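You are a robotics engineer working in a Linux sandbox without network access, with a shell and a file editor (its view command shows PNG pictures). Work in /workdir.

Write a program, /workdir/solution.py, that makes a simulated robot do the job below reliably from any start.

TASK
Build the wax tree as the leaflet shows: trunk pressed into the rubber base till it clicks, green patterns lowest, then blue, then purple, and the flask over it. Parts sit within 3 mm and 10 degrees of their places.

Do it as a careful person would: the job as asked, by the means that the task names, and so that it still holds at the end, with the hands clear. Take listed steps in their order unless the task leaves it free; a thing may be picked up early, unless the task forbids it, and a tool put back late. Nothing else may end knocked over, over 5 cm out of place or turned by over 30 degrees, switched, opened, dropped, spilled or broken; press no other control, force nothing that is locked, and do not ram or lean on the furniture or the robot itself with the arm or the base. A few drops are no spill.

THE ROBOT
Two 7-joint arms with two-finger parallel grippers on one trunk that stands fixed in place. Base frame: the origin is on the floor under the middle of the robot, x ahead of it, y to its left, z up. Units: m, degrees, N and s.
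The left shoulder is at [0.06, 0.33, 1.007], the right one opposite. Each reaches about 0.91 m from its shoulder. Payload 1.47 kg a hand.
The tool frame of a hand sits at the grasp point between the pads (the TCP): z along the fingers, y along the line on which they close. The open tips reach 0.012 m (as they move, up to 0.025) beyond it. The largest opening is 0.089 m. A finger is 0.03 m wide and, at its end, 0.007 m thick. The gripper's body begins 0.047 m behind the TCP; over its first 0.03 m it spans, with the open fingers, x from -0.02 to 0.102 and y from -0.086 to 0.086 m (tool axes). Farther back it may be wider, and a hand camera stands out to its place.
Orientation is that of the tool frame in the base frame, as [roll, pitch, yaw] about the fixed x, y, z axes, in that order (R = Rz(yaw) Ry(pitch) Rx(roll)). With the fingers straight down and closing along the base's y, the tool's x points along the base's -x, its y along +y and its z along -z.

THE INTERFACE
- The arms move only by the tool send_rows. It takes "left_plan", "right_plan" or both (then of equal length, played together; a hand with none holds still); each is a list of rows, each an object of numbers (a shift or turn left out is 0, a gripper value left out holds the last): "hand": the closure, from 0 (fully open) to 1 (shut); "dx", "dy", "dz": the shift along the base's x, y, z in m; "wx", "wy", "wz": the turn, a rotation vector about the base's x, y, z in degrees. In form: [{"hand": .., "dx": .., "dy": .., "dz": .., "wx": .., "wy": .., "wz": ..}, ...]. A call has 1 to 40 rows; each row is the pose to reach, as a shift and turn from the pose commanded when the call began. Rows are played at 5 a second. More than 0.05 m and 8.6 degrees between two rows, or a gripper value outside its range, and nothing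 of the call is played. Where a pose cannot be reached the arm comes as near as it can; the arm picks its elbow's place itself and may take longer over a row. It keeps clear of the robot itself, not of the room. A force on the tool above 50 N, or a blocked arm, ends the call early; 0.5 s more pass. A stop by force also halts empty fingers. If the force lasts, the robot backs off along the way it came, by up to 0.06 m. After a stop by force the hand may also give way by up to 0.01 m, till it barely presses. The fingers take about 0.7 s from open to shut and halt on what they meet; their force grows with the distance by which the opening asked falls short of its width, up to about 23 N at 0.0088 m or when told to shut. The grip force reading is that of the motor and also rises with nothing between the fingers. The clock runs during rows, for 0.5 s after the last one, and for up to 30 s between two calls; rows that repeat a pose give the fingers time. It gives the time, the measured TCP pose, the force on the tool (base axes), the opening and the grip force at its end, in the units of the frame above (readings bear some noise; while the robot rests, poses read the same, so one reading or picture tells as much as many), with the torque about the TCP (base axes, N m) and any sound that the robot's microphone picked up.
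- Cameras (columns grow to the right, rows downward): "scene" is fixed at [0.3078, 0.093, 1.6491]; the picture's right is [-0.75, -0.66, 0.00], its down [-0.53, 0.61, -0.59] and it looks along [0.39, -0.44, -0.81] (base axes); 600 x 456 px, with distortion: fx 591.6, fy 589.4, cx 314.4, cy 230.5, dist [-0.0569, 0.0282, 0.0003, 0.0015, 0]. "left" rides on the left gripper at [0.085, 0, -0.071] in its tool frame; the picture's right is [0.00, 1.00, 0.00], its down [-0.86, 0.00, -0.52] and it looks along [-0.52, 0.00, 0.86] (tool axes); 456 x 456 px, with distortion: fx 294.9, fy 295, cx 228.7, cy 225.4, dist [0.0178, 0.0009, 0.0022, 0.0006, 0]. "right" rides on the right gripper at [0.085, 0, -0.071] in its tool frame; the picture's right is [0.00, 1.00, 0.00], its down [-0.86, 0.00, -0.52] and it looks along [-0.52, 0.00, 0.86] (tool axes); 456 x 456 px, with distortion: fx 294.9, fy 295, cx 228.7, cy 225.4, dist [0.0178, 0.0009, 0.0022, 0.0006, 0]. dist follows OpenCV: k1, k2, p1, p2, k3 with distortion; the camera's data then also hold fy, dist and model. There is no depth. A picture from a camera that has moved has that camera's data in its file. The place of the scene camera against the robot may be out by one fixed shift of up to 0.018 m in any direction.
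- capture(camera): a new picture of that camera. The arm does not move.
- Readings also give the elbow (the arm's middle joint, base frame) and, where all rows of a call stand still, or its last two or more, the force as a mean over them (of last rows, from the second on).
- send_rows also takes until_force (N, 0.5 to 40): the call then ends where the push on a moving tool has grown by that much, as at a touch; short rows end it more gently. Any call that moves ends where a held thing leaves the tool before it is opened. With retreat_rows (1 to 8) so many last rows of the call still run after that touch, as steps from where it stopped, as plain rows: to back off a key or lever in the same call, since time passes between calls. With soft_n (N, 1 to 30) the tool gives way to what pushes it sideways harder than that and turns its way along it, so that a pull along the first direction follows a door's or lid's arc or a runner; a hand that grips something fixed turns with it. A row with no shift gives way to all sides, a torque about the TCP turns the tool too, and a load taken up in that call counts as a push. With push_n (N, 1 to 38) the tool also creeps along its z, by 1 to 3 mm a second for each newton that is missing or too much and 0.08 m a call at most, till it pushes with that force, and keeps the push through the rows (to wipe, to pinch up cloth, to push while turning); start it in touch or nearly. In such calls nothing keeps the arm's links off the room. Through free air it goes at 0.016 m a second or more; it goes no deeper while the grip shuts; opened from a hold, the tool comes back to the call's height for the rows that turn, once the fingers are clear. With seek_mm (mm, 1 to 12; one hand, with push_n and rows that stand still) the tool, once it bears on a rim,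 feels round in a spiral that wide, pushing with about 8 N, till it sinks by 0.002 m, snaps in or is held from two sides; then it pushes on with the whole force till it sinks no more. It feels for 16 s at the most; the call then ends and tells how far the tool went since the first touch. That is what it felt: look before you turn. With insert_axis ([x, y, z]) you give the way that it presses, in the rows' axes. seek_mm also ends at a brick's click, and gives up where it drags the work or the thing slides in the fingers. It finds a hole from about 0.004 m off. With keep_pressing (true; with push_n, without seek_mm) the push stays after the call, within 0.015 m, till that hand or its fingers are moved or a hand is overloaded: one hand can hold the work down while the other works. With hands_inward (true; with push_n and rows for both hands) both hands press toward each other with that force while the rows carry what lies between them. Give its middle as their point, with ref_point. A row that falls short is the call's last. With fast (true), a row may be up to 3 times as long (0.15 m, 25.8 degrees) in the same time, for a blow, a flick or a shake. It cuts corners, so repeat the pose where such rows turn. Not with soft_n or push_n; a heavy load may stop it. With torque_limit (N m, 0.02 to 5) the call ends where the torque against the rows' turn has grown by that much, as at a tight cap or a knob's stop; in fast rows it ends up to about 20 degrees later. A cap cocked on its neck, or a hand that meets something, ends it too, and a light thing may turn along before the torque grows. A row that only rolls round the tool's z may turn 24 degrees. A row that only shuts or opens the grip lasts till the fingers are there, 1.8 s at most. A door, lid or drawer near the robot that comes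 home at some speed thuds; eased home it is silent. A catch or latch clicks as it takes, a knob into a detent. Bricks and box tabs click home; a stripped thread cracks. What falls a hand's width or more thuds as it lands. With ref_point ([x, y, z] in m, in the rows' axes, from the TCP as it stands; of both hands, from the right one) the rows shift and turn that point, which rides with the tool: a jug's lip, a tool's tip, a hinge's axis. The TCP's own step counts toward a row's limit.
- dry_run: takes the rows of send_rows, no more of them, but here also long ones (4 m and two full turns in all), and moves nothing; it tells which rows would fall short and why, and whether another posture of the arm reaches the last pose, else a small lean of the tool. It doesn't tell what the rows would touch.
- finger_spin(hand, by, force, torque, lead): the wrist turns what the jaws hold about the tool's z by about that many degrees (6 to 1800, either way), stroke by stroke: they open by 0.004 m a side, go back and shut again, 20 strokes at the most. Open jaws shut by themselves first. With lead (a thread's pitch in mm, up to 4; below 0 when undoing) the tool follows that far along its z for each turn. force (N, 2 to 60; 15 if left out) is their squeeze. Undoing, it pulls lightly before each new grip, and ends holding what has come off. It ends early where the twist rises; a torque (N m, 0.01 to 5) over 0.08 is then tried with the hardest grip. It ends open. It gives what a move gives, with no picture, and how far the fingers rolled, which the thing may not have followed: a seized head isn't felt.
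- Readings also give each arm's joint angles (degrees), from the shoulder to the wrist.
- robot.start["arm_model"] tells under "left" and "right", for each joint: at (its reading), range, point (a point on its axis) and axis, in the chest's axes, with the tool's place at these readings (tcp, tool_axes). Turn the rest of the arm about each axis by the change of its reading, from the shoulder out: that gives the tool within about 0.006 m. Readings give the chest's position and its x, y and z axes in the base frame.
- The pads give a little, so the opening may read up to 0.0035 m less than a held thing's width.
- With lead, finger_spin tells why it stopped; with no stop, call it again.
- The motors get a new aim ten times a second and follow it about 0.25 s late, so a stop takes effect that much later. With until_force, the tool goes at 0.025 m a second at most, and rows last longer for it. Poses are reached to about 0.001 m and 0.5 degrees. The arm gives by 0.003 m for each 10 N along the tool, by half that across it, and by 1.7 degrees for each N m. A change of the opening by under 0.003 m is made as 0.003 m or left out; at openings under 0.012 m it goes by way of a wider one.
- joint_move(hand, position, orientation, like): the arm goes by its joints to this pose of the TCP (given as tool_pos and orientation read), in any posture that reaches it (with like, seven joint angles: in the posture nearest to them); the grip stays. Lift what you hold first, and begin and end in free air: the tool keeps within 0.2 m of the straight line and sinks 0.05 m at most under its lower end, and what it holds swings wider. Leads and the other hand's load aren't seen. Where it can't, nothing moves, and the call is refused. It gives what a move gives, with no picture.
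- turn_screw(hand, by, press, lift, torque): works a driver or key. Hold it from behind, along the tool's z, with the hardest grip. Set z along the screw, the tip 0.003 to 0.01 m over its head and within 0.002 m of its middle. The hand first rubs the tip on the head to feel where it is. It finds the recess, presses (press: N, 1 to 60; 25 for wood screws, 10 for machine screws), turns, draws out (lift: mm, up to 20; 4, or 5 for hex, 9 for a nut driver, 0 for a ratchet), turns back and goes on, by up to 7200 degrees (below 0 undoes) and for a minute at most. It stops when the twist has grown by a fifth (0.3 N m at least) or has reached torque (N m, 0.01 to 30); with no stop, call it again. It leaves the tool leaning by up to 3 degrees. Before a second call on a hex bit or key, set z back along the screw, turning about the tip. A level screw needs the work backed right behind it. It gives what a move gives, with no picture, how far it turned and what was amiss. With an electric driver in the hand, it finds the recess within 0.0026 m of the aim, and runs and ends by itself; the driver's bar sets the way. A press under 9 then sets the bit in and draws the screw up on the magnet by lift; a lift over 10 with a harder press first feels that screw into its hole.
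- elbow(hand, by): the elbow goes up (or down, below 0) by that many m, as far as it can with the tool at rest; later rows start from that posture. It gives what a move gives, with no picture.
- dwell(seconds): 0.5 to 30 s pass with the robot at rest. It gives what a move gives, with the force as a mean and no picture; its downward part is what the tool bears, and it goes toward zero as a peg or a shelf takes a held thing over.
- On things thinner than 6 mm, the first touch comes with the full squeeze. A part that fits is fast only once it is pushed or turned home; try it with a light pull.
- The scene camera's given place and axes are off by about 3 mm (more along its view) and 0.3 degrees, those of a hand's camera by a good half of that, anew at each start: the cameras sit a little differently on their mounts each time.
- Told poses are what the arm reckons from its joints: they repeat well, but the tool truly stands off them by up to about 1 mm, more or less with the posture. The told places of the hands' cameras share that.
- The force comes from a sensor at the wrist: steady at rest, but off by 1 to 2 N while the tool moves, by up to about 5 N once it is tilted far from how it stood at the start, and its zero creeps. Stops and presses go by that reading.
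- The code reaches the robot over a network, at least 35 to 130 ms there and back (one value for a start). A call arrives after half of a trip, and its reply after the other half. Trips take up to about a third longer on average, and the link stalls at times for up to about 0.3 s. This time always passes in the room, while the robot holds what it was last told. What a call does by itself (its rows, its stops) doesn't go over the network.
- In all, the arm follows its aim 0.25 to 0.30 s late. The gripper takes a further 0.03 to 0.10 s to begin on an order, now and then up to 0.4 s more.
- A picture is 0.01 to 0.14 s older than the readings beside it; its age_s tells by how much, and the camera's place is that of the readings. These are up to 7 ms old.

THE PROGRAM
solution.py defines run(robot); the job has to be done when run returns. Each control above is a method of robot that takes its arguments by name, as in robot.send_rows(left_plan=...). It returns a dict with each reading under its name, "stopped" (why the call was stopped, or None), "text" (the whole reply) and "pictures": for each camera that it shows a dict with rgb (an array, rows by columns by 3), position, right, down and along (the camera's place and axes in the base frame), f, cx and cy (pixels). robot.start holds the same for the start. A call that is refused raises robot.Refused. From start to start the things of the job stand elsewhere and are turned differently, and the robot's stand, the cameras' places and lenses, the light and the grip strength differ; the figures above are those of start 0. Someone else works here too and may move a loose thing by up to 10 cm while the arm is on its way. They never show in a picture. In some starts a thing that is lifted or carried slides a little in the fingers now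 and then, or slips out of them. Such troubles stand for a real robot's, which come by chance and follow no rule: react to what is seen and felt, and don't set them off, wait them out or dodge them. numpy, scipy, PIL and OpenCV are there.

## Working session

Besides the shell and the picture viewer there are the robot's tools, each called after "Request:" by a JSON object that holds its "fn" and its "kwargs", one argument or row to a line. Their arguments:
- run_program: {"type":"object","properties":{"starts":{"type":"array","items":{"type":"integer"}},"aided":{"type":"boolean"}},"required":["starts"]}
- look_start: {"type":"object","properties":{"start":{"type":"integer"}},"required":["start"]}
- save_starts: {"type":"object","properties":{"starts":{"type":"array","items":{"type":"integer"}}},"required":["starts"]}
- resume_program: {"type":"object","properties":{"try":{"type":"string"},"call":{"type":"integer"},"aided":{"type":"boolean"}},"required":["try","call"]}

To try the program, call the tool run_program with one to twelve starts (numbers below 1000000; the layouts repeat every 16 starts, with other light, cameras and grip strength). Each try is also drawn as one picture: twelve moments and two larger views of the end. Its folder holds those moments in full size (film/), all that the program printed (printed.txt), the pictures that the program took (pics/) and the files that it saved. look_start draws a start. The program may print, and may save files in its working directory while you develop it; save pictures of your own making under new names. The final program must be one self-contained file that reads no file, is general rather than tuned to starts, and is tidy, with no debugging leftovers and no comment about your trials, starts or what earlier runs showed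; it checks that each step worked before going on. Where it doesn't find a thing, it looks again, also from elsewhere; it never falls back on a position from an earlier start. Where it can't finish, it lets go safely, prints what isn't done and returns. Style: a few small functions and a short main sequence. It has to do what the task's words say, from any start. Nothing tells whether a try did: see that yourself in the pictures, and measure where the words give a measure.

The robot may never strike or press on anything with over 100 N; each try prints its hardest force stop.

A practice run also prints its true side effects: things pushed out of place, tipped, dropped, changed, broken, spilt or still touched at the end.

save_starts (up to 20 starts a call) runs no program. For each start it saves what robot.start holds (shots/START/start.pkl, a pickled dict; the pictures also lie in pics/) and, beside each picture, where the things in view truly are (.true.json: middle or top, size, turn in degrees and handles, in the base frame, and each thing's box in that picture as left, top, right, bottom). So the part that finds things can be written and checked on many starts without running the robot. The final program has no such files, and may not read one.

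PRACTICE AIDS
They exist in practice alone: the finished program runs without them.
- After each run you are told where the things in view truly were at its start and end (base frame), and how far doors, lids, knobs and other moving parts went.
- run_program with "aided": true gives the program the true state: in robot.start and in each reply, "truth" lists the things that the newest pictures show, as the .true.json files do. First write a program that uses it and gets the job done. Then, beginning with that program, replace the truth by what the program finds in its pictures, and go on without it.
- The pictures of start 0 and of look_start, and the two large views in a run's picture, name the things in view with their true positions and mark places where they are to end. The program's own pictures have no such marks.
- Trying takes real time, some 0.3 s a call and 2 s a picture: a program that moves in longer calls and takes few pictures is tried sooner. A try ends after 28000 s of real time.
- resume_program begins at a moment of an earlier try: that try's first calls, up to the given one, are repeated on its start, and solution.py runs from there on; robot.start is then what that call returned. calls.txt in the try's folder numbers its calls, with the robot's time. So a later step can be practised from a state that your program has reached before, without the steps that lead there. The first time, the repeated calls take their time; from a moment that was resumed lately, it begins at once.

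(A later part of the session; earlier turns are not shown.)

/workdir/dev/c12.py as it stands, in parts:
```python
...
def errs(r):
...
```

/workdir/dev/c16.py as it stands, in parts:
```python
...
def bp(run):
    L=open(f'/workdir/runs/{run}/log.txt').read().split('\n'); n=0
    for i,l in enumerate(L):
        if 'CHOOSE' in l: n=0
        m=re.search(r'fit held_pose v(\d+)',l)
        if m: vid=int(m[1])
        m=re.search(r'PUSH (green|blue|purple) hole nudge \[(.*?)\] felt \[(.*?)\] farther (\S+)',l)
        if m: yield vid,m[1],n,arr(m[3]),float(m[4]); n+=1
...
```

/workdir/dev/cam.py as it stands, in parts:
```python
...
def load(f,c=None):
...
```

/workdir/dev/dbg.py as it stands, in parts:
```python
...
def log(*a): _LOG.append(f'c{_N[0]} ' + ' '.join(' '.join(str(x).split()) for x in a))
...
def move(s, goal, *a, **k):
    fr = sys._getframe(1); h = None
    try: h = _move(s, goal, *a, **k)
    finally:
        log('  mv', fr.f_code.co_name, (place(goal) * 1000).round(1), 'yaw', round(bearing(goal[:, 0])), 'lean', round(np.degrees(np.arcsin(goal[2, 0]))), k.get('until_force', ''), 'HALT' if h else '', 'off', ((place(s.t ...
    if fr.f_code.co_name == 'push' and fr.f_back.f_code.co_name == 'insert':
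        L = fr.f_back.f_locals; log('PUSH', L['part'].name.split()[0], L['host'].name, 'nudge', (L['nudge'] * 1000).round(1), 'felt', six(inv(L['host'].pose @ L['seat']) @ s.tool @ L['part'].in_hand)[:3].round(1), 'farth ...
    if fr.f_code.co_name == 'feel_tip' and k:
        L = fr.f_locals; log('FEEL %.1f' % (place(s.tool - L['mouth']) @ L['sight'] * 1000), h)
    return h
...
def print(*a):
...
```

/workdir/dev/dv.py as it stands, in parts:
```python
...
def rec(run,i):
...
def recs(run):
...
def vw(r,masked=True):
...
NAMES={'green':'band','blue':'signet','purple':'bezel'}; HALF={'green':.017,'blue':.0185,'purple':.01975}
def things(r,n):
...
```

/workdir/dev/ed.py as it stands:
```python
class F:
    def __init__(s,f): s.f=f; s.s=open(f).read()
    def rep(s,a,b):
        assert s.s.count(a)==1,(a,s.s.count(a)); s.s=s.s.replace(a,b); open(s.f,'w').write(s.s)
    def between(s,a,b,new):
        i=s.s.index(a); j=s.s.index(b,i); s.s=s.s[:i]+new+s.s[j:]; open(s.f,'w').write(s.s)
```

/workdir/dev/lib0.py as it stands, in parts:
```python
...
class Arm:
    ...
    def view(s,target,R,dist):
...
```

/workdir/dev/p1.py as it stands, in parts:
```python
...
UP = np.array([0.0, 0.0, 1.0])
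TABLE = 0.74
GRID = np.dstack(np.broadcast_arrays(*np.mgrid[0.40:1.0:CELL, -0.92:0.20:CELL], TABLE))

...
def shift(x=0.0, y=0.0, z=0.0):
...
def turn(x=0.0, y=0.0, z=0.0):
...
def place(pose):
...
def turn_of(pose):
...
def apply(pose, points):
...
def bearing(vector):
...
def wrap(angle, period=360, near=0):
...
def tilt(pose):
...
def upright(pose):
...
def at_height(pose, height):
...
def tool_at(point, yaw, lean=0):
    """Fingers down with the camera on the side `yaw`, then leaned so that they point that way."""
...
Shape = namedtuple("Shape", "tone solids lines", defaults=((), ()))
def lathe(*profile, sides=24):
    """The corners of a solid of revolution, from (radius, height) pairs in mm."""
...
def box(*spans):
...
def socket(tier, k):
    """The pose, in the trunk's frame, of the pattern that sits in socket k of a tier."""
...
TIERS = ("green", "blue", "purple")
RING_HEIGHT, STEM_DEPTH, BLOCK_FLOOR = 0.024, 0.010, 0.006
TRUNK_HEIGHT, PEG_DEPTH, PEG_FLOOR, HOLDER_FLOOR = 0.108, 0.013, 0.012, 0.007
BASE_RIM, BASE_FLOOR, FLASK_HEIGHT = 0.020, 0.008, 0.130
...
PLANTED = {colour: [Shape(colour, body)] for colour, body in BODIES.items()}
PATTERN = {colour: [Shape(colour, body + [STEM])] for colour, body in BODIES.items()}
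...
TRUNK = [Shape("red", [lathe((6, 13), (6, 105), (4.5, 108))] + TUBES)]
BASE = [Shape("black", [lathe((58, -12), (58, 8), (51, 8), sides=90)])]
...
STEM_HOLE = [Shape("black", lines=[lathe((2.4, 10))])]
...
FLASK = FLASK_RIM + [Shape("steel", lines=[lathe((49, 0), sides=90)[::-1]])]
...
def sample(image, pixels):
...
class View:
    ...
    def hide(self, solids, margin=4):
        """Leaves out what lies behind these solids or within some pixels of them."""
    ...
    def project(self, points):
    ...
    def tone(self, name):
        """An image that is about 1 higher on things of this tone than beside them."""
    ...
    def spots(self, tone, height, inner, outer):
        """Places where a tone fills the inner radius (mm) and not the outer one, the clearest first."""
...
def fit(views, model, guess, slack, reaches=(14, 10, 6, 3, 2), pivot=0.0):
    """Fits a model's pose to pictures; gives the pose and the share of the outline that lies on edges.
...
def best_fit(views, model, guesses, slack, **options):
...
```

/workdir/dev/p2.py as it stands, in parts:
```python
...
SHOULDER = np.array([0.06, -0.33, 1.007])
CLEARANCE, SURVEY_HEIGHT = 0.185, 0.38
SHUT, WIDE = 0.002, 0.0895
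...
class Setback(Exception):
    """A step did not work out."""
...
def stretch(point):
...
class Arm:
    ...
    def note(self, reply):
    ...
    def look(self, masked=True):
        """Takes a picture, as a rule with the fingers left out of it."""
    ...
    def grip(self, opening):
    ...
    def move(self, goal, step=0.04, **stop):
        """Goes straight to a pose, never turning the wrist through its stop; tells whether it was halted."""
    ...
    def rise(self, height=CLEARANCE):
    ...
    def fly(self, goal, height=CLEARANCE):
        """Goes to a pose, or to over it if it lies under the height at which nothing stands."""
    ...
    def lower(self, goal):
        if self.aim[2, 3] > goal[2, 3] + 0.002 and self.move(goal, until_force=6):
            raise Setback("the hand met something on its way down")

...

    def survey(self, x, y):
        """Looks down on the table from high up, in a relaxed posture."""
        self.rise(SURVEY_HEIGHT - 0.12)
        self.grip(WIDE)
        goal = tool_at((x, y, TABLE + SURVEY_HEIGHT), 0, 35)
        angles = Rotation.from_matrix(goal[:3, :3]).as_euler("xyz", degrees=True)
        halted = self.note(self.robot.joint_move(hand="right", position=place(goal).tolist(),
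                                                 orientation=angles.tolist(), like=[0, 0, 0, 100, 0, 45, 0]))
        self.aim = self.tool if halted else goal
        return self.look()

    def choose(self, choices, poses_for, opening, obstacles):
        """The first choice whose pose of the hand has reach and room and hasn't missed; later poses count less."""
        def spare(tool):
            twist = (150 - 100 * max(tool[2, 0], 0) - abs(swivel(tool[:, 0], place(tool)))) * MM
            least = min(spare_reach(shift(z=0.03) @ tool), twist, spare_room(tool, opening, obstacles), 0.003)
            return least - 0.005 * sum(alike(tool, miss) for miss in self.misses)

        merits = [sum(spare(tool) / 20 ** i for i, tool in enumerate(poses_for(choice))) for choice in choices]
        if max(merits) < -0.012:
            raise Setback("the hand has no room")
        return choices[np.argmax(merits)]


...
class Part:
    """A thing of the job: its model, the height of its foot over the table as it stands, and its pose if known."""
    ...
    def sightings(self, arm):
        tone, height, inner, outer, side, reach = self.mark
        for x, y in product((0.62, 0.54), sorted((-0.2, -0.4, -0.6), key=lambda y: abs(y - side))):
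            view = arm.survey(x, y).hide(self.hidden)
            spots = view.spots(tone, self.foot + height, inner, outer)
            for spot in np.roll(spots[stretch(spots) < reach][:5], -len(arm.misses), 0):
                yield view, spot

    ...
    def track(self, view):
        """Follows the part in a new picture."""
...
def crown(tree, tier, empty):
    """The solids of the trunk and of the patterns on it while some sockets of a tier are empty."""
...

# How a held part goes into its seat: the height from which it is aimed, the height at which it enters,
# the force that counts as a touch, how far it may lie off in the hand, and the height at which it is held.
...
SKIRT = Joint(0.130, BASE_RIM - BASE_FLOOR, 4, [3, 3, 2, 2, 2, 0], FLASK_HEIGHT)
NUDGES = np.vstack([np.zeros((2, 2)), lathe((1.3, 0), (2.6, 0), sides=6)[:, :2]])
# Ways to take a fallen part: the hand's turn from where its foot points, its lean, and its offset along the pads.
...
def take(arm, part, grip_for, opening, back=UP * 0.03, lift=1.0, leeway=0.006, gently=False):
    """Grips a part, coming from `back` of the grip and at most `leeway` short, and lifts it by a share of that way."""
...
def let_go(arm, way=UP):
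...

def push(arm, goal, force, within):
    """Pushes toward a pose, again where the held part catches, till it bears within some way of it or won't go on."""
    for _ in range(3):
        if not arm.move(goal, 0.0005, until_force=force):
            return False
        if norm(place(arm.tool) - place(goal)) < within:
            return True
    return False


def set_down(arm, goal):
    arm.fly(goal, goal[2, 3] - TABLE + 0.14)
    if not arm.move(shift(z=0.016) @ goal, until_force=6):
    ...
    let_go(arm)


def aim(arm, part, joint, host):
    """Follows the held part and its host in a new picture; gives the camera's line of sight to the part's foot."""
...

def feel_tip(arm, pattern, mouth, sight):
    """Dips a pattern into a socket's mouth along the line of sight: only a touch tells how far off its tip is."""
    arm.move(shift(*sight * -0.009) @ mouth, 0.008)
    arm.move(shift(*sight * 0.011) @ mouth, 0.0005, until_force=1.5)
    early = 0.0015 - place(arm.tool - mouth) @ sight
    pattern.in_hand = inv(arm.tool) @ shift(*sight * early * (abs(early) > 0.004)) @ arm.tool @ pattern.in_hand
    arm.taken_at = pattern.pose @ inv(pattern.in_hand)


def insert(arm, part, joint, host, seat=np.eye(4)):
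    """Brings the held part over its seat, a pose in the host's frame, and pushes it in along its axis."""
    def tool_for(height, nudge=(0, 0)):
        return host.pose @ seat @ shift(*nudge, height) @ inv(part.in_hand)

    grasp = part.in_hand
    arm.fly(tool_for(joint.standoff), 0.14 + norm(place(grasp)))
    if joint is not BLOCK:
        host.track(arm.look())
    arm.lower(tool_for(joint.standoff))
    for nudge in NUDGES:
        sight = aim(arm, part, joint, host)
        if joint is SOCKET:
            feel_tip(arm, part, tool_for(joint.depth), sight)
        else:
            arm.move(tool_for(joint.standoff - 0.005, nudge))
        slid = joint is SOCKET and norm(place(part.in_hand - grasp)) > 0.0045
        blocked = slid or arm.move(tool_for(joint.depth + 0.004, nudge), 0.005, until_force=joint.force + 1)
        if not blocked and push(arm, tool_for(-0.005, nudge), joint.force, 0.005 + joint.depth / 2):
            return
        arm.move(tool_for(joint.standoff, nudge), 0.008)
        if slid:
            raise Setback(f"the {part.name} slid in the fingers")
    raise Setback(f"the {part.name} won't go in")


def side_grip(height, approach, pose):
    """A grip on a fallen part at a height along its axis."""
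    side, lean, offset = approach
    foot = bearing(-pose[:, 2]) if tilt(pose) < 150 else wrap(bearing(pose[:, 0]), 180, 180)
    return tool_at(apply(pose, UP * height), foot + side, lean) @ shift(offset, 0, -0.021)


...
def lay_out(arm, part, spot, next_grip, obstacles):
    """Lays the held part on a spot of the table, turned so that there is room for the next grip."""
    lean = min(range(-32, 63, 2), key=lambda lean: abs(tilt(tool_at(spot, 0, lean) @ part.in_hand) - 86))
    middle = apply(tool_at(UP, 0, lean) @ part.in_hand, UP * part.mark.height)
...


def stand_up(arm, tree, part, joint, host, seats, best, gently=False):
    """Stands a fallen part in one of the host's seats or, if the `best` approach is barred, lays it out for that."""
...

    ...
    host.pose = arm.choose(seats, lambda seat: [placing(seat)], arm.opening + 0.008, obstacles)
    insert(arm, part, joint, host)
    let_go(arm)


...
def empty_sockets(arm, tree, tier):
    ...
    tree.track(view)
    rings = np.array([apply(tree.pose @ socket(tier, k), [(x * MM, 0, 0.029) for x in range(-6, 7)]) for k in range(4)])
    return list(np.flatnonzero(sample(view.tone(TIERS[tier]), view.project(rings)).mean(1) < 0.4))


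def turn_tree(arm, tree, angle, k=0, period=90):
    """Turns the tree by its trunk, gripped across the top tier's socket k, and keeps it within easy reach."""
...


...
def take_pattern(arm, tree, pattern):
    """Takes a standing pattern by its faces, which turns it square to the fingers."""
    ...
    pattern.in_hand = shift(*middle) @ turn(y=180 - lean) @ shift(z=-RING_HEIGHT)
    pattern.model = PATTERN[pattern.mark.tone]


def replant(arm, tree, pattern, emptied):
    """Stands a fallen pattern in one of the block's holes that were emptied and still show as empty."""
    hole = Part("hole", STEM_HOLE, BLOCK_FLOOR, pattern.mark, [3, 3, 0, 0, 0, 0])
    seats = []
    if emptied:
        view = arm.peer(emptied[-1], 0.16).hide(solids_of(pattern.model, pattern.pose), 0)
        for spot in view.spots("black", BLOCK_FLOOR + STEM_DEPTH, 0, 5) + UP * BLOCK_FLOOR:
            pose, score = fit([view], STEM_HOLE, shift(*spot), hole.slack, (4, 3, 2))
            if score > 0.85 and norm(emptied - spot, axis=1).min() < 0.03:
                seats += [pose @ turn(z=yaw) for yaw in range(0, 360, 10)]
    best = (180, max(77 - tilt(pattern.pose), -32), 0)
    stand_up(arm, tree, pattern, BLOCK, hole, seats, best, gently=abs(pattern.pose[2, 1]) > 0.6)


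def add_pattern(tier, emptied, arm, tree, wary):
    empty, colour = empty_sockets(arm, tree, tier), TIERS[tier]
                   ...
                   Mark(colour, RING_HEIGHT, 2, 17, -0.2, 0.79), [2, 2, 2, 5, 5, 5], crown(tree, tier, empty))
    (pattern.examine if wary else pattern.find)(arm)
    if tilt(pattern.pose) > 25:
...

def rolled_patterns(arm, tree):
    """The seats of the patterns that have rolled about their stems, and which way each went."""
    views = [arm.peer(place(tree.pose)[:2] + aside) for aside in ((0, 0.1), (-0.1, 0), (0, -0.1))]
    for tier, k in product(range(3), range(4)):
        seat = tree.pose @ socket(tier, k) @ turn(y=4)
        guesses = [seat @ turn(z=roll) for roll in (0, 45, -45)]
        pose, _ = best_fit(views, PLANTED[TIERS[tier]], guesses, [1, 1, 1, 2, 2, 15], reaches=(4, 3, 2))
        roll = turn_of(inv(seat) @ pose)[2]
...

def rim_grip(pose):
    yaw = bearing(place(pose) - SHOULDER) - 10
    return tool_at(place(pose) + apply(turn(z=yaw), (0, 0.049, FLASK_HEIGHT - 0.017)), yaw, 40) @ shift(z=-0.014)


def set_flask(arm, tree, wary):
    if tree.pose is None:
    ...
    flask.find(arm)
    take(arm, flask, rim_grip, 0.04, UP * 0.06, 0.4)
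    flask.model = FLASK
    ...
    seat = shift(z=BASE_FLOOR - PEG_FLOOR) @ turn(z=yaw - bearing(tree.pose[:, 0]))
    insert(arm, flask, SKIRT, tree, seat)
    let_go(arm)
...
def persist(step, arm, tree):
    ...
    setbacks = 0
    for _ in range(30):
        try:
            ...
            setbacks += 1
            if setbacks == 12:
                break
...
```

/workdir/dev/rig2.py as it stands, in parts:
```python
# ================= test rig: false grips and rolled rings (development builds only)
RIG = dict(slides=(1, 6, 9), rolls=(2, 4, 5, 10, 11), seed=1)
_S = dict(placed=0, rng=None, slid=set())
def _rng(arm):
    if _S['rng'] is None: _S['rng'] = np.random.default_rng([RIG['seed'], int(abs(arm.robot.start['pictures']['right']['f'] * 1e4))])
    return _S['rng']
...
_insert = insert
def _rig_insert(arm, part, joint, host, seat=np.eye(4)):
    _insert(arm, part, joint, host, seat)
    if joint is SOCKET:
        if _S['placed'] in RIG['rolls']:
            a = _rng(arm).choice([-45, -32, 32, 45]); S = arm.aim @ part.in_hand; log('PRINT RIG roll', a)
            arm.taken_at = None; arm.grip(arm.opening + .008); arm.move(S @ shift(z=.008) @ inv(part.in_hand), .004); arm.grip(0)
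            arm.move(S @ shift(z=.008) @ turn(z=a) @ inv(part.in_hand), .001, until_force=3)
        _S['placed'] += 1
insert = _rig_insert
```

```bash
cd /workdir/dev; cat > c21.py <<'E'
from c12 import *
for run in sorted(glob.glob('/workdir/runs/'+sys.argv[1]+'_start*')):
    run=run.split('/')[-1]; R=recs(run); ids=[i for i,r in enumerate(R) if len(r['fits'])>=12]
    for i in ids[::3]:
        e={}
        for j in range(3): e.update(errs(R[i+j]))
        tr=things(R[i],'sprue trunk')[0]; o=[]; qs=[]
        for n,(M,g,P,q) in enumerate(R[i]['fits'][-12:]):
            c=M[0][0]; t=min(things(R[i+1],NAMES[c])+things(R[i],NAMES[c]),key=lambda t:norm(t['centre']-apply(P,UP*HALF[c])))
            tru=np.degrees(np.arctan(np.tan(np.radians(wrap(t['yaw']-bearing(g[:,0]),180)))*.64)); ro=turn_of(inv(g)@P)[2]; qs.append(q)
            if abs(tru)>15 or abs(ro)>15: o.append('%s%.0f:%.0f/%.0f'%(c[0],bearing(g[:,0]),tru,ro))
        print(run[9:],'v',i,'c',R[i]['call'],'q %.2f-%.2f'%(min(qs),max(qs)),' '.join(o))
E
python c21.py 019; grep "straighten" ../runs/019_start38/log.txt | cut -c1-130 | head -9
```

```text
c635 CHOOSE straighten yaw -97 lean -25 open 30 reach 87 room 2.1 misses 1 
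c639 mv straighten [ 670.7 -421.6 800.4] yaw -97 lean -25 2  off [ 0.1 -0.3 -0.2] f [-0.5 0.3 0.7] w 0.0301 0.1 [-19 43 3 85 26 60
c640 mv straighten [ 661.8 -420.5 800.4] yaw -97 lean -25   off [ 0.1 -0.1 0.3] f [-0.1 0.4 0.9] w 0.0301 0.2 [-19 41 3 88 27 59 6
c640 CHOOSE straighten yaw -142 lean 0 open 30 reach 58 room 0.9 misses 1 
c644 mv straighten [ 711.2 -343.6 836. ] yaw -142 lean 0 2  off [-0.3 0. 0.2] f [-0.4 0.7 0.6] w 0.0301 0.2 [ 6 43 -11 77 9 60 136
c645 mv straighten [ 705.6 -336.5 836. ] yaw -142 lean 0   off [-0. 0.3 0.6] f [-0.1 0.3 0.5] w 0.0301 0.2 [ 7 42 -11 79 9 59 137]
c645 CHOOSE straighten yaw -52 lean 0 open 30 reach 74 room 1.0 misses 1 
c649 mv straighten [ 690.3 -407.8 836.1] yaw -52 lean 0 2  off [-0.3 0.2 0. ] f [0.1 0.4 0.4] w 0.0301 0.1 [-10 40 3 82 -3 58 46]
c650 mv straighten [ 697.4 -402.3 836.1] yaw -52 lean 0   off [0.7 0.5 0.1] f [-0.3 0.3 0.6] w 0.0301 0.1 [-9 42 3 79 -3 60 47]Traceback (most recent call last):
  File "/workdir/dev/c21.py", line 7, in <module>
    tr=things(R[i],'sprue trunk')[0]; o=[]; qs=[]
       ~~~~~~~~~~~~~~~~~~~~~~~~~~^^^
IndexError: list index out of range
```

```bash
cd /workdir/dev; sed -i "s/tr=things(R\[i\],'sprue trunk')\[0\]; //; s/if len(r\['fits'\])>=12\]/if len(r['fits'])>=12 and r['fits'][-1][0][0][0]=='purple' and r['fits'][-12][0][0][0]=='green']/" c21.py; python c21.py 019
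```

```text
36 v 242 c 1113 q 0.42-0.94 g173:-36/-40 b38:55/52 b-52:54/54 p173:-36/-38 p-97:-52/-53
36 v 245 c 1146 q 0.40-0.94 g173:-36/-41 b38:54/51 p173:-53/-54 p-97:-36/-39 p-7:23/24
36 v 248 c 1179 q 0.43-0.94 g173:-36/-42 p173:-54/-54 p-97:-36/-39
38 v 123 c 631 q 0.41-0.88 g-97:-53/-52 b38:54/56 b-52:41/44 p-97:-39/-42
38 v 126 c 659 q 0.34-0.92 g-97:-36/-41 b38:26/29 p173:-31/-32 p-97:-36/-39
38 v 129 c 687 q 0.34-0.94 g-97:-38/-42 p173:-36/-38 p-97:-48/-52 p-7:-21/-22
42 v 214 c 1014 q 0.39-0.95 g170:-36/-41 b-55:54/55 b34:86/78 p-100:-35/-37 p79:-80/-81 p170:-36/-38
42 v 217 c 1053 q 0.39-0.93 g170:-36/-42 b-55:39/40 b34:71/73 p-100:-37/-39 p79:-80/-80 p170:-43/-45
42 v 220 c 1092 q 0.41-0.95 g170:-36/-41 b-55:47/49 b34:73/69 p-100:-33/-35 p79:-80/-79 p170:-42/-43
46 v 148 c 658 q 0.39-0.94 g-97:-37/-41 b-52:53/53 b37:53/54 p-97:-18/-18
46 v 151 c 681 q 0.36-0.84 g-97:-36/-41 b-52:35/38 b37:21/21 p82:24/27
46 v 154 c 709 q 0.40-0.88 g-97:-49/-53 b-52:37/40 p82:35/38
```

```bash
cd /workdir/dev; cat > c22.py <<'E'
from dv import *
import re
D=[]
for run in sorted(glob.glob('/workdir/runs/'+sys.argv[1]+'_start*')):
    run=run.split('/')[-1]; o=[]; seen=set()
    for l in open(f'/workdir/runs/{run}/log.txt'):
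        m=re.search(r'fit (held_pose|aim) v(\d+)',l)
        if m: vid=int(m[2])
        m=re.search(r'PUSH flask base nudge \[(.*?)\] felt \[(.*?)\]',l)
        if m and vid not in seen:
            seen.add(vid); r=rec(run,vid); P,q=r['fits'][0][2:]; T,q2=r['fits'][-1][2:]; t=things(r,'flask'); tr=things(r,'sprue trunk')+things(r,'sprue base'); felt=np.array(m[2].split(),float)
            R=turn(z=bearing(r['tool'][:,0]))[:3,:3]; n=(P[:3,:3]@[*felt[:2],0])@R
            if not o:
                D.append((run,vid,r)); o.append('v%d q %.2f %.2f flask %s tilt %s/%s tree %s'%(vid,q,q2,((t[0]['centre']-apply(P,UP*.065))@R*1000).round(1),(np.degrees(P[:3,2])@R)[:2].round(1),t[0].get('tilt'),((tr[0]['centre']-place(T))@R*1000)[:2].round(1)))
            o.append('(%.1f %.1f)%.0f'%(n[0],n[1],felt[2]))
    print(run[9:],*o)
pickle.dump(D,open('flask.pkl','wb'))
E
python c22.py '01[89]'; python show.py 018_start38 3 2 310 83 018_start39 79 019_start46 160
```

```text
36 v78 q 0.78 0.60 flask [ 1.  -1.  -2.7] tilt [-0.7  0.7]/1 tree [0.1 0.3] (0.3 0.1)3
37 v80 q 0.79 0.59 flask [-0.   0.2 -1.7] tilt [0.1 0.6]/0 tree [-0.5  1.5] (-0.4 0.3)12 (0.1 0.1)1
38 v83 q 0.81 0.60 flask [-0.4 -0.7 -2.6] tilt [-0.2  1. ]/1 tree [-1.5  0. ] (0.4 0.1)13 (0.3 -0.4)12 (-0.4 -0.7)11 (-0.0 0.5)11 (-1.5 0.5)0
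39 v79 q 0.81 0.64 flask [ 0.6 -0.5 -2. ] tilt [-0.5  0.4]/0 tree [-1.  -0.2] (0.3 0.1)2
40 v86 q 0.78 0.56 flask [-0.6 -1.6 -3.3] tilt [-0.4  0.5]/0 tree [-1.7 -0.4] (0.0 0.3)13 (-0.1 0.4)2
41 v83 q 0.86 0.50 flask [-0.3 -0.2 -1.8] tilt [-0.4  0.1]/0 tree [-0.4 -0.8] (-0.6 0.4)2
42 v84 q 0.84 0.53 flask [-0.  -0.1 -2.1] tilt [-0.   0.6]/0 tree [-0.8  1. ] (-0.0 0.3)2
43
44 v94 q 0.86 0.49 flask [ 0.8 -1.7 -1.1] tilt [-0.3  0.4]/1 tree [-0.2 -2.7] (-0.4 -0.0)2
45 v82 q 0.79 0.62 flask [-0.5 -0.5 -1.7] tilt [-0.3  0.6]/1 tree [-1.2 -0.2] (0.5 -0.2)2
46 v82 q 0.81 0.62 flask [-0.4 -0.4 -2.3] tilt [-0.5  0.3]/0 tree [-0.7 -0.5] (0.1 -0.0)12 (0.1 -0.5)2
47 v79 q 0.80 0.60 flask [ 0.4 -0.6 -2.5] tilt [-0.2  0.8]/1 tree [ 0.4 -0.1] (0.0 0.2)2
36 v254 q 0.80 0.62 flask [ 0.5 -0.8 -2.1] tilt [-0.6  0.7]/1 tree [0.8 0.1] (1.0 0.3)13 (0.6 -0.3)14 (1.4 0.6)14 (-1.8 1.0)18 (-0.3 1.2)3
38 v137 q 0.81 0.63 flask [-0.7 -0.2 -2.6] tilt [-3.1  0.5]/3 tree [-1.5  0.4] (0.7 0.1)14 (1.2 0.9)14 (0.1 1.3)2
42 v226 q 0.83 0.53 flask [-0.4  0.  -2. ] tilt [-0.   0.7]/1 tree [-1.   0.5] (0.4 0.4)2
44
45
46 v160 q 0.79 0.61 flask [ 0.5 -0.7 -2.1] tilt [-0.3  0.4]/0 tree [-0.2 -0.1] (0.2 0.0)12 (0.3 0.1)12 (1.0 0.6)13 (-0.3 1.4)2
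```

View /workdir/v/m.png

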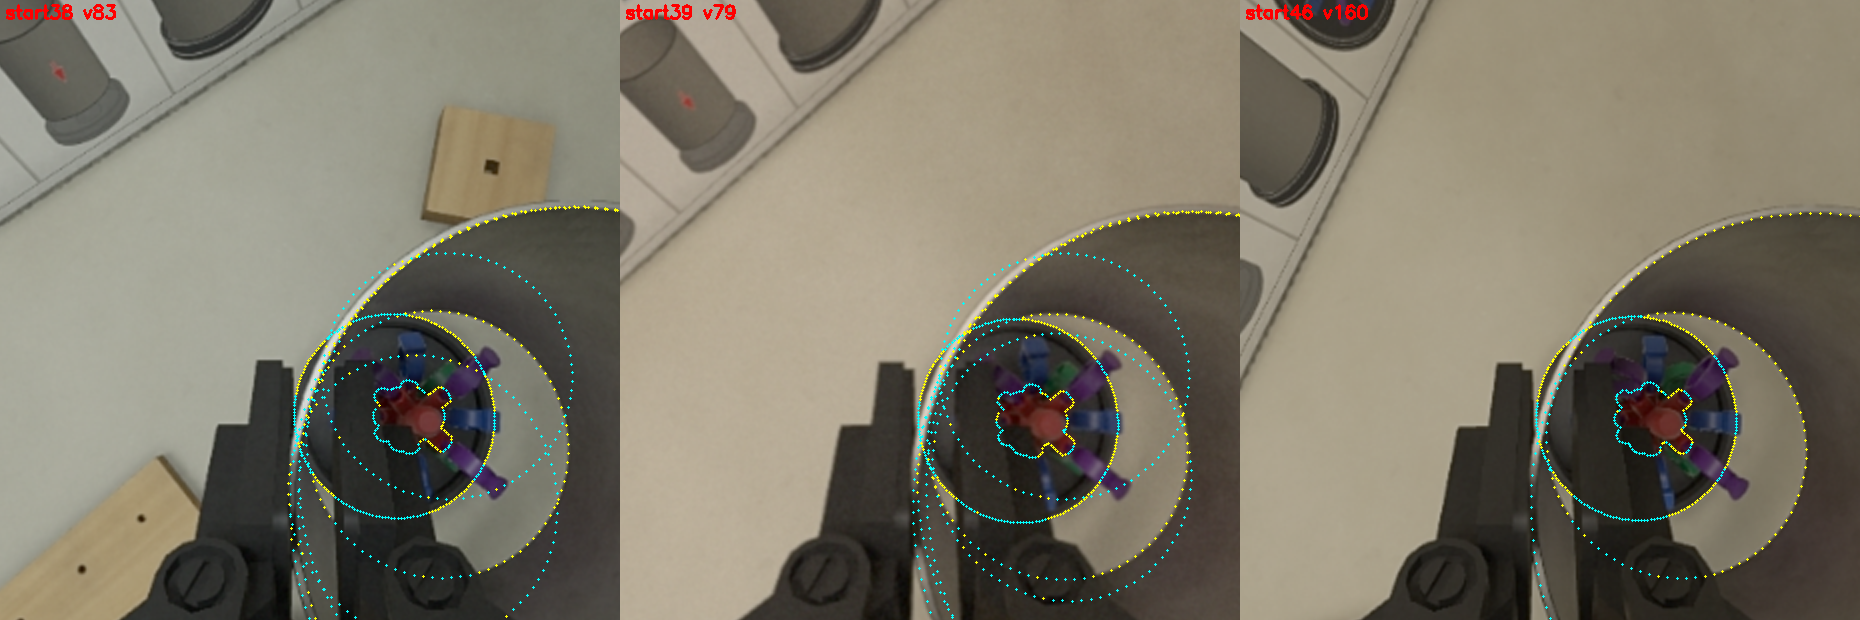

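```bash
cd /workdir/dev; cat > c23.py <<'E'
from dv import *
D=pickle.load(open('flask.pkl','rb'))
WALL=[apply(turn(z=a),box((49,51),(-5,5),(0,130))) for a in range(0,360,10)]
for R0,R1 in ((49,49),(49.5,49.5),(49.8,49.8),(49.8,49.4)):
    M=[Shape("steel", lines=[lathe((R0, 130), sides=180)]),Shape("steel", lines=[lathe((R1, 0), sides=90)[::-1]])]; O=[]
    for run,vid,r in D:
        P,q=fit([vw(r)],M,r['fits'][0][1],[3,3,2,2,2,0],(20,14,10,6,3,2),.13); R=turn(z=bearing(r['tool'][:,0]))[:3,:3]
        tr=(things(r,'sprue trunk')+things(r,'sprue base'))[0]
        T,q2=fit([vw(r).hide([apply(P,w) for w in WALL],0)],TRUNK+BASE,r['fits'][-1][1],[3,3,0,0,0,0]); T0=r['fits'][-1][2]
        ef=(things(r,'flask')[0]['centre']-apply(P,UP*.065))@R*1000; et=((tr['centre']-place(T))@R*1000)[:2]; e0=((tr['centre']-place(T0))@R*1000)[:2]
        O.append(np.r_[q,q2,ef,et,ef[:2]-et,ef[:2]-e0,((place(P)-place(r['fits'][0][2]))@R*1000)[:2]])
    O=np.array(O); print(R0,R1,O.mean(0),'\n  sd',O.std(0),O[:,1].min())
E
python c23.py; grep -n "CHOOSE stand_up\|mv fly\|mv lower\|mv move\|mv insert" ../runs/019_start45/log.txt | awk '{split($1,a,"c"); n=a[2]+0} n>=562 && n<=584' | cut -d: -f2- | sed 's/f \[[^]]*\]//' | cut -c1-140
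```

```text
49 49 [ 0.81  0.64  0.03 -0.59 -2.18 -0.69 -0.12  0.73 -0.47  0.67 -0.51  0.    0.  ] 
  sd [0.03 0.03 0.54 0.52 0.5  0.71 0.96 0.47 0.72 0.46 0.66 0.   0.  ] 0.5728488564491272
49.5 49.5 [ 0.8   0.65  0.2  -0.32 -1.08 -0.71 -0.13  0.91 -0.19  0.83 -0.24 -0.2  -0.  ] 
  sd [0.04 0.04 0.52 0.49 0.71 0.71 0.96 0.45 0.8  0.45 0.74 0.02 0.13] 0.5787376761436462
49.8 49.8 [ 0.79  0.65  0.3  -0.15 -0.41 -0.73 -0.15  1.03 -0.01  0.93 -0.08 -0.33 -0.01] 
  sd [0.04 0.04 0.53 0.5  0.79 0.69 0.95 0.45 0.84 0.47 0.79 0.03 0.19] 0.5722780227661133
49.8 49.4 [ 0.82  0.65  0.26 -0.04 -0.54 -0.73 -0.15  0.99  0.11  0.89  0.04 -0.16 -0.34] 
  sd [0.03 0.03 0.54 0.52 0.49 0.69 0.95 0.44 0.7  0.45 0.65 0.02 0.03] 0.5782511830329895
c562 mv fly [ 549.7 -460.2 900. ] yaw 0 lean 25   of f [0.5 0.2 0.2] w 0.0888 0.1 [-11 0 -4 138 21 18 -33]
c564 mv fly [ 439.7 -590.2 900. ] yaw 0 lean 25   of f [0.7 0.2 0.2] w 0.0888 0.1 [-20 -7 -18 143 31 27 -64]
c566 mv fly [ 549.7 -720.2 900. ] yaw 0 lean 25   of f [0.6 0.1 0.1] w 0.0888 0.1 [-26 24 -19 104 39 40 -70]
c568 mv fly [ 649.4 -223.7 900. ] yaw 0 lean 25   of f [0.3 0.4 0.1] w 0.0888 0.0 [ 25 16 -15 119 -3 21 14]
c572 CHOOSE stand_up yaw -104 lean -31 open 31 reach 75 room 23.5 misses 0 [180. -31.]
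c573 mv fly [ 596.4 -601.4 925. ] yaw -104 lean -31   of f [ 0.6 -0.1 0. ] w 0.0888 0.1 [-15 43 -36 71 49 93 50]
c575 mv lower [ 596.4 -601.4 818.3] yaw -104 lean -31 6  of f [0.8 0.2 0.1] w 0.0308 0.0 [-14 50 -35 77 54 84 43]
c580 CHOOSE stand_up yaw 10 lean 77 open 18 reach 297 room 8.9 misses 0 
c582 mv fly [ 614.1 -231.8 915.9] yaw 10 lean 77   of f [0.5 0.2 0.4] w 0.0104 27.8 [ 94 45 -80 140 175 46 -132]
c583 mv lower [ 614.1 -231.8 804.6] yaw 10 lean 77 6  of f [ 0.5 0.3 -0.1] w 0.0104 28.4 [100 83 -81 141 175 50 -94]
```

```bash
cd /workdir/dev; python - <<'E'
import re,glob,pickle,numpy as np
o=[]
for f in sorted(glob.glob('/workdir/runs/01[679]*/log.txt')):
    L=open(f).read().split('\n')
    for i,l in enumerate(L):
        m=re.search(r'CHOOSE stand_up yaw (\S+) lean (\S+) open \S+ reach (\S+)',l)
        if m and int(m[2])>65:
            lo=[x for x in L[i:i+6] if 'mv lower' in x]
            if lo: o.append((int(m[3]),int(m[1]),int(m[2]),round(np.linalg.norm(np.array(re.search(r'off \[(.*?)\]',lo[0])[1].split(),float))),lo[0][lo[0].rindex('['):]))
seen=set()
for r in sorted(o):
    k=(r[0]//8,r[1]//20,r[3]>3)
    if k not in seen: seen.add(k); print(*r)
s=pickle.load(open(glob.glob('/workdir/shots/*/start.pkl')[0],'rb')); m=s['arm_model']['right']; print([j['range'] for j in (m['joints'] if 'joints' in m else m)])
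E
```

```text
233 21 76 64 [105 118 -82 126 175 46 -60]
252 10 77 93 [ 86 59 -75 131 175 46 -120]
252 18 76 0 [ 42 59 -24 125 5 -75 21]
252 21 76 1 [ 149 -82 -123 126 -9 -71 -61]
256 29 79 1 [ 31 32 -5 130 175 61 -175]
257 18 78 96 [107 117 -84 133 175 50 -59]
262 11 78 0 [ 60 81 -55 127 10 -74 59]
271 20 77 0 [ 55 65 -38 128 8 -77 36]
273 52 73 1 [ 7 32 -12 126 118 66 -156]
275 17 79 0 [ 21 30 -7 134 176 62 -175]
275 17 79 76 [ 25 17 -10 136 176 52 -175]
283 21 79 0 [ 3 62 25 127 -2 -85 -22]
284 11 76 1 [-18 63 34 130 -2 -81 -32]
284 62 80 1 [ -9 34 4 129 109 71 -164]
288 19 78 96 [ 100 61 -78 139 176 51 -117]
289 11 78 1 [ 46 64 -34 131 11 -80 33]
297 10 77 98 [100 83 -81 141 175 50 -94]
301 9 80 1 [-28 69 39 131 -11 -85 -39]
309 19 77 1 [-42 99 65 137 -13 -77 -83]
309 22 77 1 [ 53 61 -30 135 8 -84 28]
312 12 78 1 [ 17 56 -4 134 1 -88 3]
315 21 77 0 [-13 63 35 136 -6 -85 -33]
315 21 77 98 [113 80 -81 145 175 51 -97]
327 11 73 0 [-32 70 48 141 -3 -85 -48]
329 14 74 1 [ 141 -92 -117 139 -7 -86 -74]
333 20 78 1 [ 58 67 -39 139 10 -88 39]
336 14 75 1 [-33 67 43 142 -9 -84 -44]
345 19 77 0 [-23 68 41 142 -11 -88 -42]
347 21 78 1 [ 37 24 -20 149 175 70 -171]
366 19 72 1 [ 149 -64 -138 149 -11 -84 -43]Traceback (most recent call last):
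  File "<stdin>", line 14, in <module>
TypeError: string indices must be integers, not 'str'
```

```bash
cd /workdir/dev; sed -i "s/fit held_pose v/fit aim v/" c16.py c15.py; python c16.py 019 | grep -v start45 | cut -c1-210; awk '{n=substr($1,2)+0} n>=102 && n<=112' ../runs/019_start36/log.txt | sed 's/ w 0.*//' | cut -c1-130; awk '{n=substr($1,2)+0} n>=846 && n<=857' ../runs/019_start42/log.txt | sed 's/ \[[^]]*\]$//' | cut -c1-140
```

```text
start36 v27 green w8.0 lean 80 q0.43 mid [ 0.7  0.8 -0.6] tilt 1/0 hole [1.5 0.2] h 7.6 7.7 7.6 11.2 11.2 11.2 11.4 11.4 11.4 11.5 11.5 11.5 8.6 8.4 8.4 8.7 8.6 8.6 11.8 11.8 11.8 11.8 11.8 11.8 12.1 12.1 12.1 
start36 v128 green w20.7 lean 78 q0.49 mid [ 0.   0.  -0.8] tilt 1/2 hole [ 0.4 -0.2] h 2.9 
start36 v182 blue w20.7 lean 77 q0.53 mid [-0.3 -0.4 -0.7] tilt 1/1 hole [ 0.2 -0.9] h 1.7 
start36 v231 purple w20.7 lean 77 q0.54 mid [-0.3  0.  -0.8] tilt 2/2 hole [-0.1 -0.6] h 4.6 
start42 v114 blue w10.5 lean 77 q0.61 mid [-0.8 -0.1  1. ] tilt 0/0 hole [0.3 0.5] h 0.6 
start42 v164 purple w20.7 lean 78 q0.53 mid [0.6 1.1 0.1] tilt 0/1 hole [-0.1  0.4] h 3.4 
start42 v183 purple w20.7 lean 78 q0.42 mid [ 2.1 -0.2 -2.9] tilt 1/1 hole [-0.   0.1] h 12.1 11.3 10.7 0.2 
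c102 mv feel_tip [ 674.6 -326.2 830.3] yaw -72 lean 30   off [ 0.4 -0. -0.1] f [0.2 1.1 0.4]
c103 mv feel_tip [ 674.9 -327.4 810.4] yaw -72 lean 30 1.5 HALT off [0.7 0.5 3.9] f [1.1 0.2 0.7]
c103 FEEL 7.1 True
c104 mv insert [ 670.4 -313.7 830. ] yaw -72 lean 30   off [-0.2 -0.2 -0.1] f [0.6 0.3 0.1]
c104 PRINT Setback: the green pattern slid in the fingers
c105 mv rise [ 670.4 -313.7 931.2] yaw -72 lean 30   off [-0.2 0. 1.3] f [1.1 0.5 0.9]
c106 mv fly [ 575.5 -193.8 931.2] yaw -102 lean -15   off [ 0.2 0.8 -0. ] f [-0.1 0. -0.1]
c107 mv set_down [ 575.5 -193.8 807.2] yaw -102 lean -15 6  off [-0.4 -0.3 -0.2] f [ 0.2 -0.4 -0.5]
c108 mv push [ 575.5 -193.8 788.2] yaw -102 lean -15 3 HALT off [ 0.3 0.5 13.9] f [-0.1 -0.3 0.3]
c109 mv push [ 575.5 -193.8 788.2] yaw -102 lean -15 3 HALT off [ 0.3 0.5 13.9] f [ 0. -0.3 0.3]
c110 mv push [ 575.5 -193.8 788.2] yaw -102 lean -15 3 HALT off [ 0.2 0.4 13.9] f [ 0. -0.3 0.2]
c112 mv let_go [ 575.5 -193.8 837.1] yaw -102 lean -15   off [ 0.2 0.1 -0.3] f [-0.3 0.1 -0.2]
c846 mv take [ 670.7 -210.3 791.2] yaw 101 lean -10 4  off [-0.4 0.3 0.2] f [-0.5 0.4 -0.8] w 0.0245 0.0
c848 mv take [ 670.7 -210.3 821.2] yaw 101 lean -10   off [-0. 0.1 -0. ] f [-0.3 0.2 -0.8] w 0.0095 22.7
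c849 mv rise [ 670.7 -210.3 925.5] yaw 101 lean -10   off [-0.3 0.4 0.7] f [-0.3 0.3 -1. ] w 0.0095 23.1
c850 mv move [ 683.5 -286.4 925.5] yaw 1 lean -10   off [ 0.2 0.1 -0.1] f [-0.2 0.3 -1.1] w 0.0095 22.9
c851 mv move [ 696.4 -362.4 925.5] yaw -99 lean 35   off [-0.1 -0.3 0.5] f [-0.6 -0.3 -0.9] w 0.0095 23.1
c851 mv fly [ 696.4 -362.4 925.5] yaw -99 lean 35   off [-0.1 -0.3 0.5] f [-0.6 -0.3 -0.9] w 0.0095 23.1
c852 fit track v172 red+black q 0.65 at [ 687. -422.5 751.9] yaw -143.5 head 24 tilt 0.1 ax 0.00 d
c853 mv lower [ 696. -362.6 886.8] yaw -98 lean 35 6  off [ 0.5 -0.2 0.2] f [-0.8 -0.3 -0.8] w 0.0095 22.9
c854 fit aim v173 purple q 0.62 at [ 691.9 -394.5 852.8] yaw 81.8 head 82 tilt 47.3 ax 0.00 d
c854 fit track v173 red+black q 0.61 at [ 687.2 -422.3 751.6] yaw -143.3 head 23 tilt 0.1 ax 0.00 d
c855 ! send_rows  crack
c855 mv feel_tip [ 694.2 -377. 882.5] yaw -98 lean 33   off [1.2 2.8 4.4] f [-0.2 1.4 0.7] w 0.0095 22.9
c856 mv feel_tip [ 694.3 -377.4 862.5] yaw -98 lean 33 1.5 HALT off [ 0.2 1. 23. ] f [-0.8 0.3 0.1] w 0.0095 22.7
c856 FEEL -12.0 True
c857 mv insert [ 696.3 -363. 901.1] yaw -98 lean 33   off [-1.4 -2.2 -0.3] f [-0.8 -0.2 -1. ] w 0.0095 23.1
c857 PRINT Setback: the purple pattern slid in the fingers
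```

```bash
cd /workdir/dev; cat > e31.py <<'E'
from ed import F
f=F('p2.py')
f.rep('''        if self.aim[2, 3] > goal[2, 3] + 0.002 and self.move(goal, until_force=6):
            raise Setback("the hand met something on its way down")''','''        halted = self.aim[2, 3] > goal[2, 3] + 0.002 and self.move(goal, until_force=6)
        if halted or self.tool[2, 3] > goal[2, 3] + 0.006:
            raise Setback("the hand can't get down")''')
f.between("    def survey(self","    def choose(",'''    def unwind(self, goal):
        """Goes high over a pose by the joints, into a relaxed posture."""
        self.rise(SURVEY_HEIGHT - 0.12)
        goal = at_height(goal, SURVEY_HEIGHT)
        angles = Rotation.from_matrix(goal[:3, :3]).as_euler("xyz", degrees=True)
        halted = self.note(self.robot.joint_move(hand="right", position=place(goal).tolist(),
                                                 orientation=angles.tolist(), like=[0, 0, 0, 100, 0, 45, 0]))
        self.aim = self.tool if halted else goal

    def survey(self, x, y):
        """Looks down on the table from high up."""
        self.unwind(tool_at((x, y, 0), 0, 35))
        self.grip(WIDE)
        return self.look()

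''')
f.rep("spots[stretch(spots) < reach][:5]","spots[(stretch(spots) < reach) & (spots[:, 0] > TABLE_EDGE)][:5]")
f.between("# How a held part goes","NUDGES =",'''# How a held part goes into its seat: the heights from which it is aimed, at which it enters and under which it is in,
# the force that counts as a touch, how far it may lie off in the hand, and the height at which it is held.
Joint = namedtuple("Joint", "standoff depth home force slack pivot")
PEG = Joint(0.035, PEG_DEPTH, 0.006, 4, [2, 2, 3, 3, 3, 4], TRUNK_HEIGHT - 0.006)
SOCKET = Joint(0.030, STEM_DEPTH, 0.003, 1.8, [5, 0.7, 5, 1.5, 5, 1], RING_HEIGHT)
BLOCK = Joint(0.030, STEM_DEPTH, 0.0055, 2.2, [0.7, 0.7, 0.7, 1, 1, 2], RING_HEIGHT)
SKIRT = Joint(0.130, BASE_RIM - BASE_FLOOR, 0.006, 4, [3, 3, 2, 2, 2, 0], FLASK_HEIGHT)
''')
f.between("def push(","def set_down(",'''def push(arm, goal, force, within):
    """Pushes toward a pose, harder where the held part catches; tells whether it came to bear within some way of it."""
    for share in (1, 1.4, 2):
        touched = arm.move(goal, 0.0005, until_force=force * share)
        if not touched or norm(place(arm.tool - goal)) < within:
            return touched
    return False


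''')
f.between("def feel_tip(","def side_grip(",'''def feel_tip(arm, pattern, mouth, sight):
    """Dips a pattern into a socket's mouth along the line of sight: only a touch tells how far off its tip is."""
    if not arm.move(shift(*sight * -0.009) @ mouth, 0.003, until_force=2.5):
        arm.move(shift(*sight * 0.011) @ mouth, 0.0005, until_force=1.5)
    early = MOUTH_PLAY - place(arm.tool - mouth) @ sight
    pattern.in_hand = inv(arm.tool) @ shift(*sight * early) @ arm.tool @ pattern.in_hand
    arm.taken_at = pattern.pose @ inv(pattern.in_hand)


def insert(arm, part, joint, host, seat=np.eye(4)):
    """Brings the held part over its seat, a pose in the host's frame, and pushes it in along its axis.

    Gives False for a pattern that has slid so far in the fingers that they might foul the tree.
    """
    def tool_for(height, nudge=(0, 0)):
        return host.pose @ seat @ shift(*nudge, height) @ inv(part.in_hand)

    grasp = part.in_hand
    arm.fly(tool_for(joint.standoff), 0.14 + norm(place(grasp)))
    if joint is not BLOCK:
        host.track(arm.look())
    arm.lower(tool_for(joint.standoff))
    for nudge in NUDGES:
        sight = aim(arm, part, joint, host)
        if joint is SOCKET:
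            feel_tip(arm, part, tool_for(joint.depth), sight)
        else:
            arm.move(tool_for(joint.standoff - 0.005, nudge))
        slid = joint is SOCKET and norm(place(part.in_hand - grasp)) > 0.005
        blocked = slid or arm.move(tool_for(joint.depth + 0.004, nudge), 0.005, until_force=joint.force + 1)
        if not blocked and push(arm, tool_for(-0.005, nudge), joint.force, joint.home + 0.005):
            return True
        arm.move(tool_for(joint.standoff, nudge), 0.008)
        if slid:
            return False
    raise Setback(f"the {part.name} won't go in")


''')
f.between("    lean = min(range(-32, 63, 2)","def stand_up(",'''    def poses_for(yaw):
        tools = [shift(*spot) @ turn(z=yaw + off) @ tool_at((*-middle[:2], 0.024), 0, lean) for off in (0, -20, 20)]
        return tools[:1] + [next_grip(tool @ part.in_hand) for tool in tools[1:]]

    lean = min(range(-32, 63, 2), key=lambda lean: abs(tilt(tool_at(spot, 0, lean) @ part.in_hand) - 86))
    middle = apply(tool_at(UP, 0, lean) @ part.in_hand, UP * part.mark.height)
    set_down(arm, poses_for(arm.choose(sorted(range(-150, 151, 15), key=abs), poses_for, 0.04, obstacles))[0])


''')
f.rep('''    insert(arm, part, joint, host)
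''','''    arm.unwind(tool_at(place(host.pose), 0, 35))
    insert(arm, part, joint, host)
''')
f.between("    rings = np.array([apply(tree.pose","def turn_tree",'''    rings = np.array([apply(tree.pose @ socket(tier, k), lathe((7, 24), (3, 31))) for k in range(4)])
    return list(np.flatnonzero(sample(view.tone(TIERS[tier]), view.project(rings)).mean(1) < 0.2))


''')
f.rep('''def replant(arm, tree, pattern, emptied):''','''def replant(arm, tree, pattern, hole, emptied):''')
f.rep('''    hole = Part("hole", STEM_HOLE, BLOCK_FLOOR, pattern.mark, [3, 3, 0, 0, 0, 0])
''','')
f.between("    (pattern.examine if wary","def rolled_patterns",'''    hole = Part("hole", STEM_HOLE, BLOCK_FLOOR, pattern.mark, [3, 3, 0, 0, 0, 0])
    (pattern.examine if wary else pattern.find)(arm)
    if tilt(pattern.pose) > 25:
        return replant(arm, tree, pattern, hole, emptied)
    take_pattern(arm, tree, pattern)
    hole.pose = at_height(upright(pattern.pose), BLOCK_FLOOR)
    emptied.append(place(hole.pose))
    if not insert(arm, pattern, SOCKET, tree, seat):
        insert(arm, pattern, BLOCK, hole)
    let_go(arm, -arm.aim[:3, 2])


''')
f.rep('''    pattern.model = PATTERN[pattern.mark.tone]
''','''    pattern.model, pattern.pose = PATTERN[pattern.mark.tone], arm.taken_at @ pattern.in_hand
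''')
f.between("        pose, _ = best_fit(views, PLANTED","def rim_grip",'''        pose, score = best_fit(views, PLANTED[TIERS[tier]], guesses, [1, 1, 1, 2, 2, 15], reaches=(4, 3, 2))
        if score < 0.15:
            raise Setback(f"a {TIERS[tier]} pattern is missing from the tree")
        roll = turn_of(inv(seat) @ pose)[2]
        if abs(roll) > 20:
            yield seat, np.sign(roll)


def stroke(arm, tree, seat, way):
    """Turns a rolled pattern back by stroking down its outer edge with one pad."""
    middle, others = upright(seat @ shift(z=RING_HEIGHT)), np.vstack(crown(tree, 2, ()))
    tools = [middle @ tool_at((0.0065 - 0.0002 * lean, -0.012 * way, -0.009), 90 - 90 * side, -side * lean)
             @ shift(0.015 * side, 0, -0.024) for lean in (30, 20, 12, 6, 0) for side in (-1, 1)]
    tool = arm.choose(tools, lambda tool: [tool], 0.03, others[norm(others - place(middle), axis=1) > 0.018])
    above = shift(*middle[:3, 1] * 0.012 * way + UP * 0.012) @ tool
    arm.fly(above)
    arm.grip(0.03)
    arm.lower(above)
    arm.move(tool, 0.0007, until_force=1.5)
    arm.move(shift(z=-0.012) @ above, 0.002)


def straighten(arm, tree, wary):
    for _ in range(5):
        rolled = list(rolled_patterns(arm, tree))
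        if not rolled:
            return True
        for seat, way in rolled:
            with suppress(Setback):
                stroke(arm, tree, seat, way)
    print("Not done: a pattern may still sit rolled about its stem.")
    return True


''')
f.rep('''for aside in ((0, 0.1), (-0.1, 0), (0, -0.1))]
''','''for aside in ((0, 0.1), (-0.1, 0), (0, -0.1))]
    tree.pose, _ = fit(views, tree.model, upright(tree.pose), tree.slack)
''')
f.between("def rim_grip(pose):","def set_flask",'''def rim_grip(pose):
    return pose @ tool_at((0, 0.049, FLASK_HEIGHT - 0.017), 0, 40) @ shift(z=-0.014)


''')
f.between("    take(arm, flask, rim_grip","    insert(arm, flask",'''    flask.pose = shift(*place(flask.pose)) @ turn(z=bearing(place(flask.pose) - SHOULDER) - 10)
    take(arm, flask, rim_grip, 0.04, UP * 0.06, 0.4)
    flask.model = FLASK
    # The inner finger comes down between two patterns of the top tier.
    yaw = bearing(tree.pose[:, 0])
    seat = turn(z=wrap(yaw, 90, -35) - yaw) @ shift(*FLASK_SAG, BASE_FLOOR - PEG_FLOOR)
''')
f.rep("NUDGES = np.vstack",'''# How far a stem's tip goes past the middle of a socket's mouth till it touches, and the allowance for the wrist's
# bending under the flask.
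MOUTH_PLAY, FLASK_SAG = 0.0019, (-0.0006, 0.0005)
NUDGES = np.vstack''')
f.rep("for _ in range(30):","for _ in range(50):"); f.rep("setbacks == 12","setbacks == 20")
f=F('p1.py'); f.rep("TABLE = 0.74\n","TABLE, TABLE_EDGE = 0.74, 0.47\n")
f=F('dbg.py'); f.rep("== 'feel_tip' and k:","== 'feel_tip' and (h or a[0] < .002):")
f=F('rig2.py'); f.rep("int(abs(arm.robot.start['pictures']['right']['f'] * 1e4))","int(np.sum(arm.robot.start['pictures']['right']['rgb']))")
f.rep("    _insert(arm, part, joint, host, seat)\n","    if not _insert(arm, part, joint, host, seat): log('PRINT slid'); return False\n")
f.rep("        _S['placed'] += 1\n","        _S['placed'] += 1\n    return True\n")
f.rep("rolls=(2, 4, 5, 10, 11)","rolls=(2, 4, 6, 10)"); f.rep("[-45, -32, 32, 45]","[-38, -30, 30, 38]")
E
python e31.py; cat > c24.py <<'E'
from c12 import *
import re
A=[];B=[]
for run in sorted(glob.glob('/workdir/runs/019_start*')):
    run=run.split('/')[-1]
    for r in recs(run):
        if r['opening']>.08 and len(r['fits'])==1 and len(r['fits'][0][0])==2 and abs(r['tool'][2,3]-.925)<.004 and r['fits'][0][0][0][0]=='red':
            T=r['fits'][0][2]; v=vw(r); n=[[any(norm(t['centre']-apply(T@socket(i,k),UP*.018))<.006 for t in things(r,NAMES[c])) for k in range(4)] for i,c in enumerate(TIERS)]
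            tier=max([0]+[i for i in range(3) if any(n[i])])
            s=sample(v.tone(TIERS[tier]),v.project(np.array([apply(T@socket(tier,k),lathe((7,24),(3,31))) for k in range(4)]))).mean(1)
            for k in range(4): (A if n[tier][k] else B).append(s[k])
print(np.sort(A)[:8],np.sort(B)[-5:],len(A),len(B))
E
python c24.py; ./mk.sh rig2.py
```

```text
[0.34 0.4  0.4  0.41 0.61 0.62 0.62 0.62] [0.   0.   0.   0.01 0.03] 378 202
```

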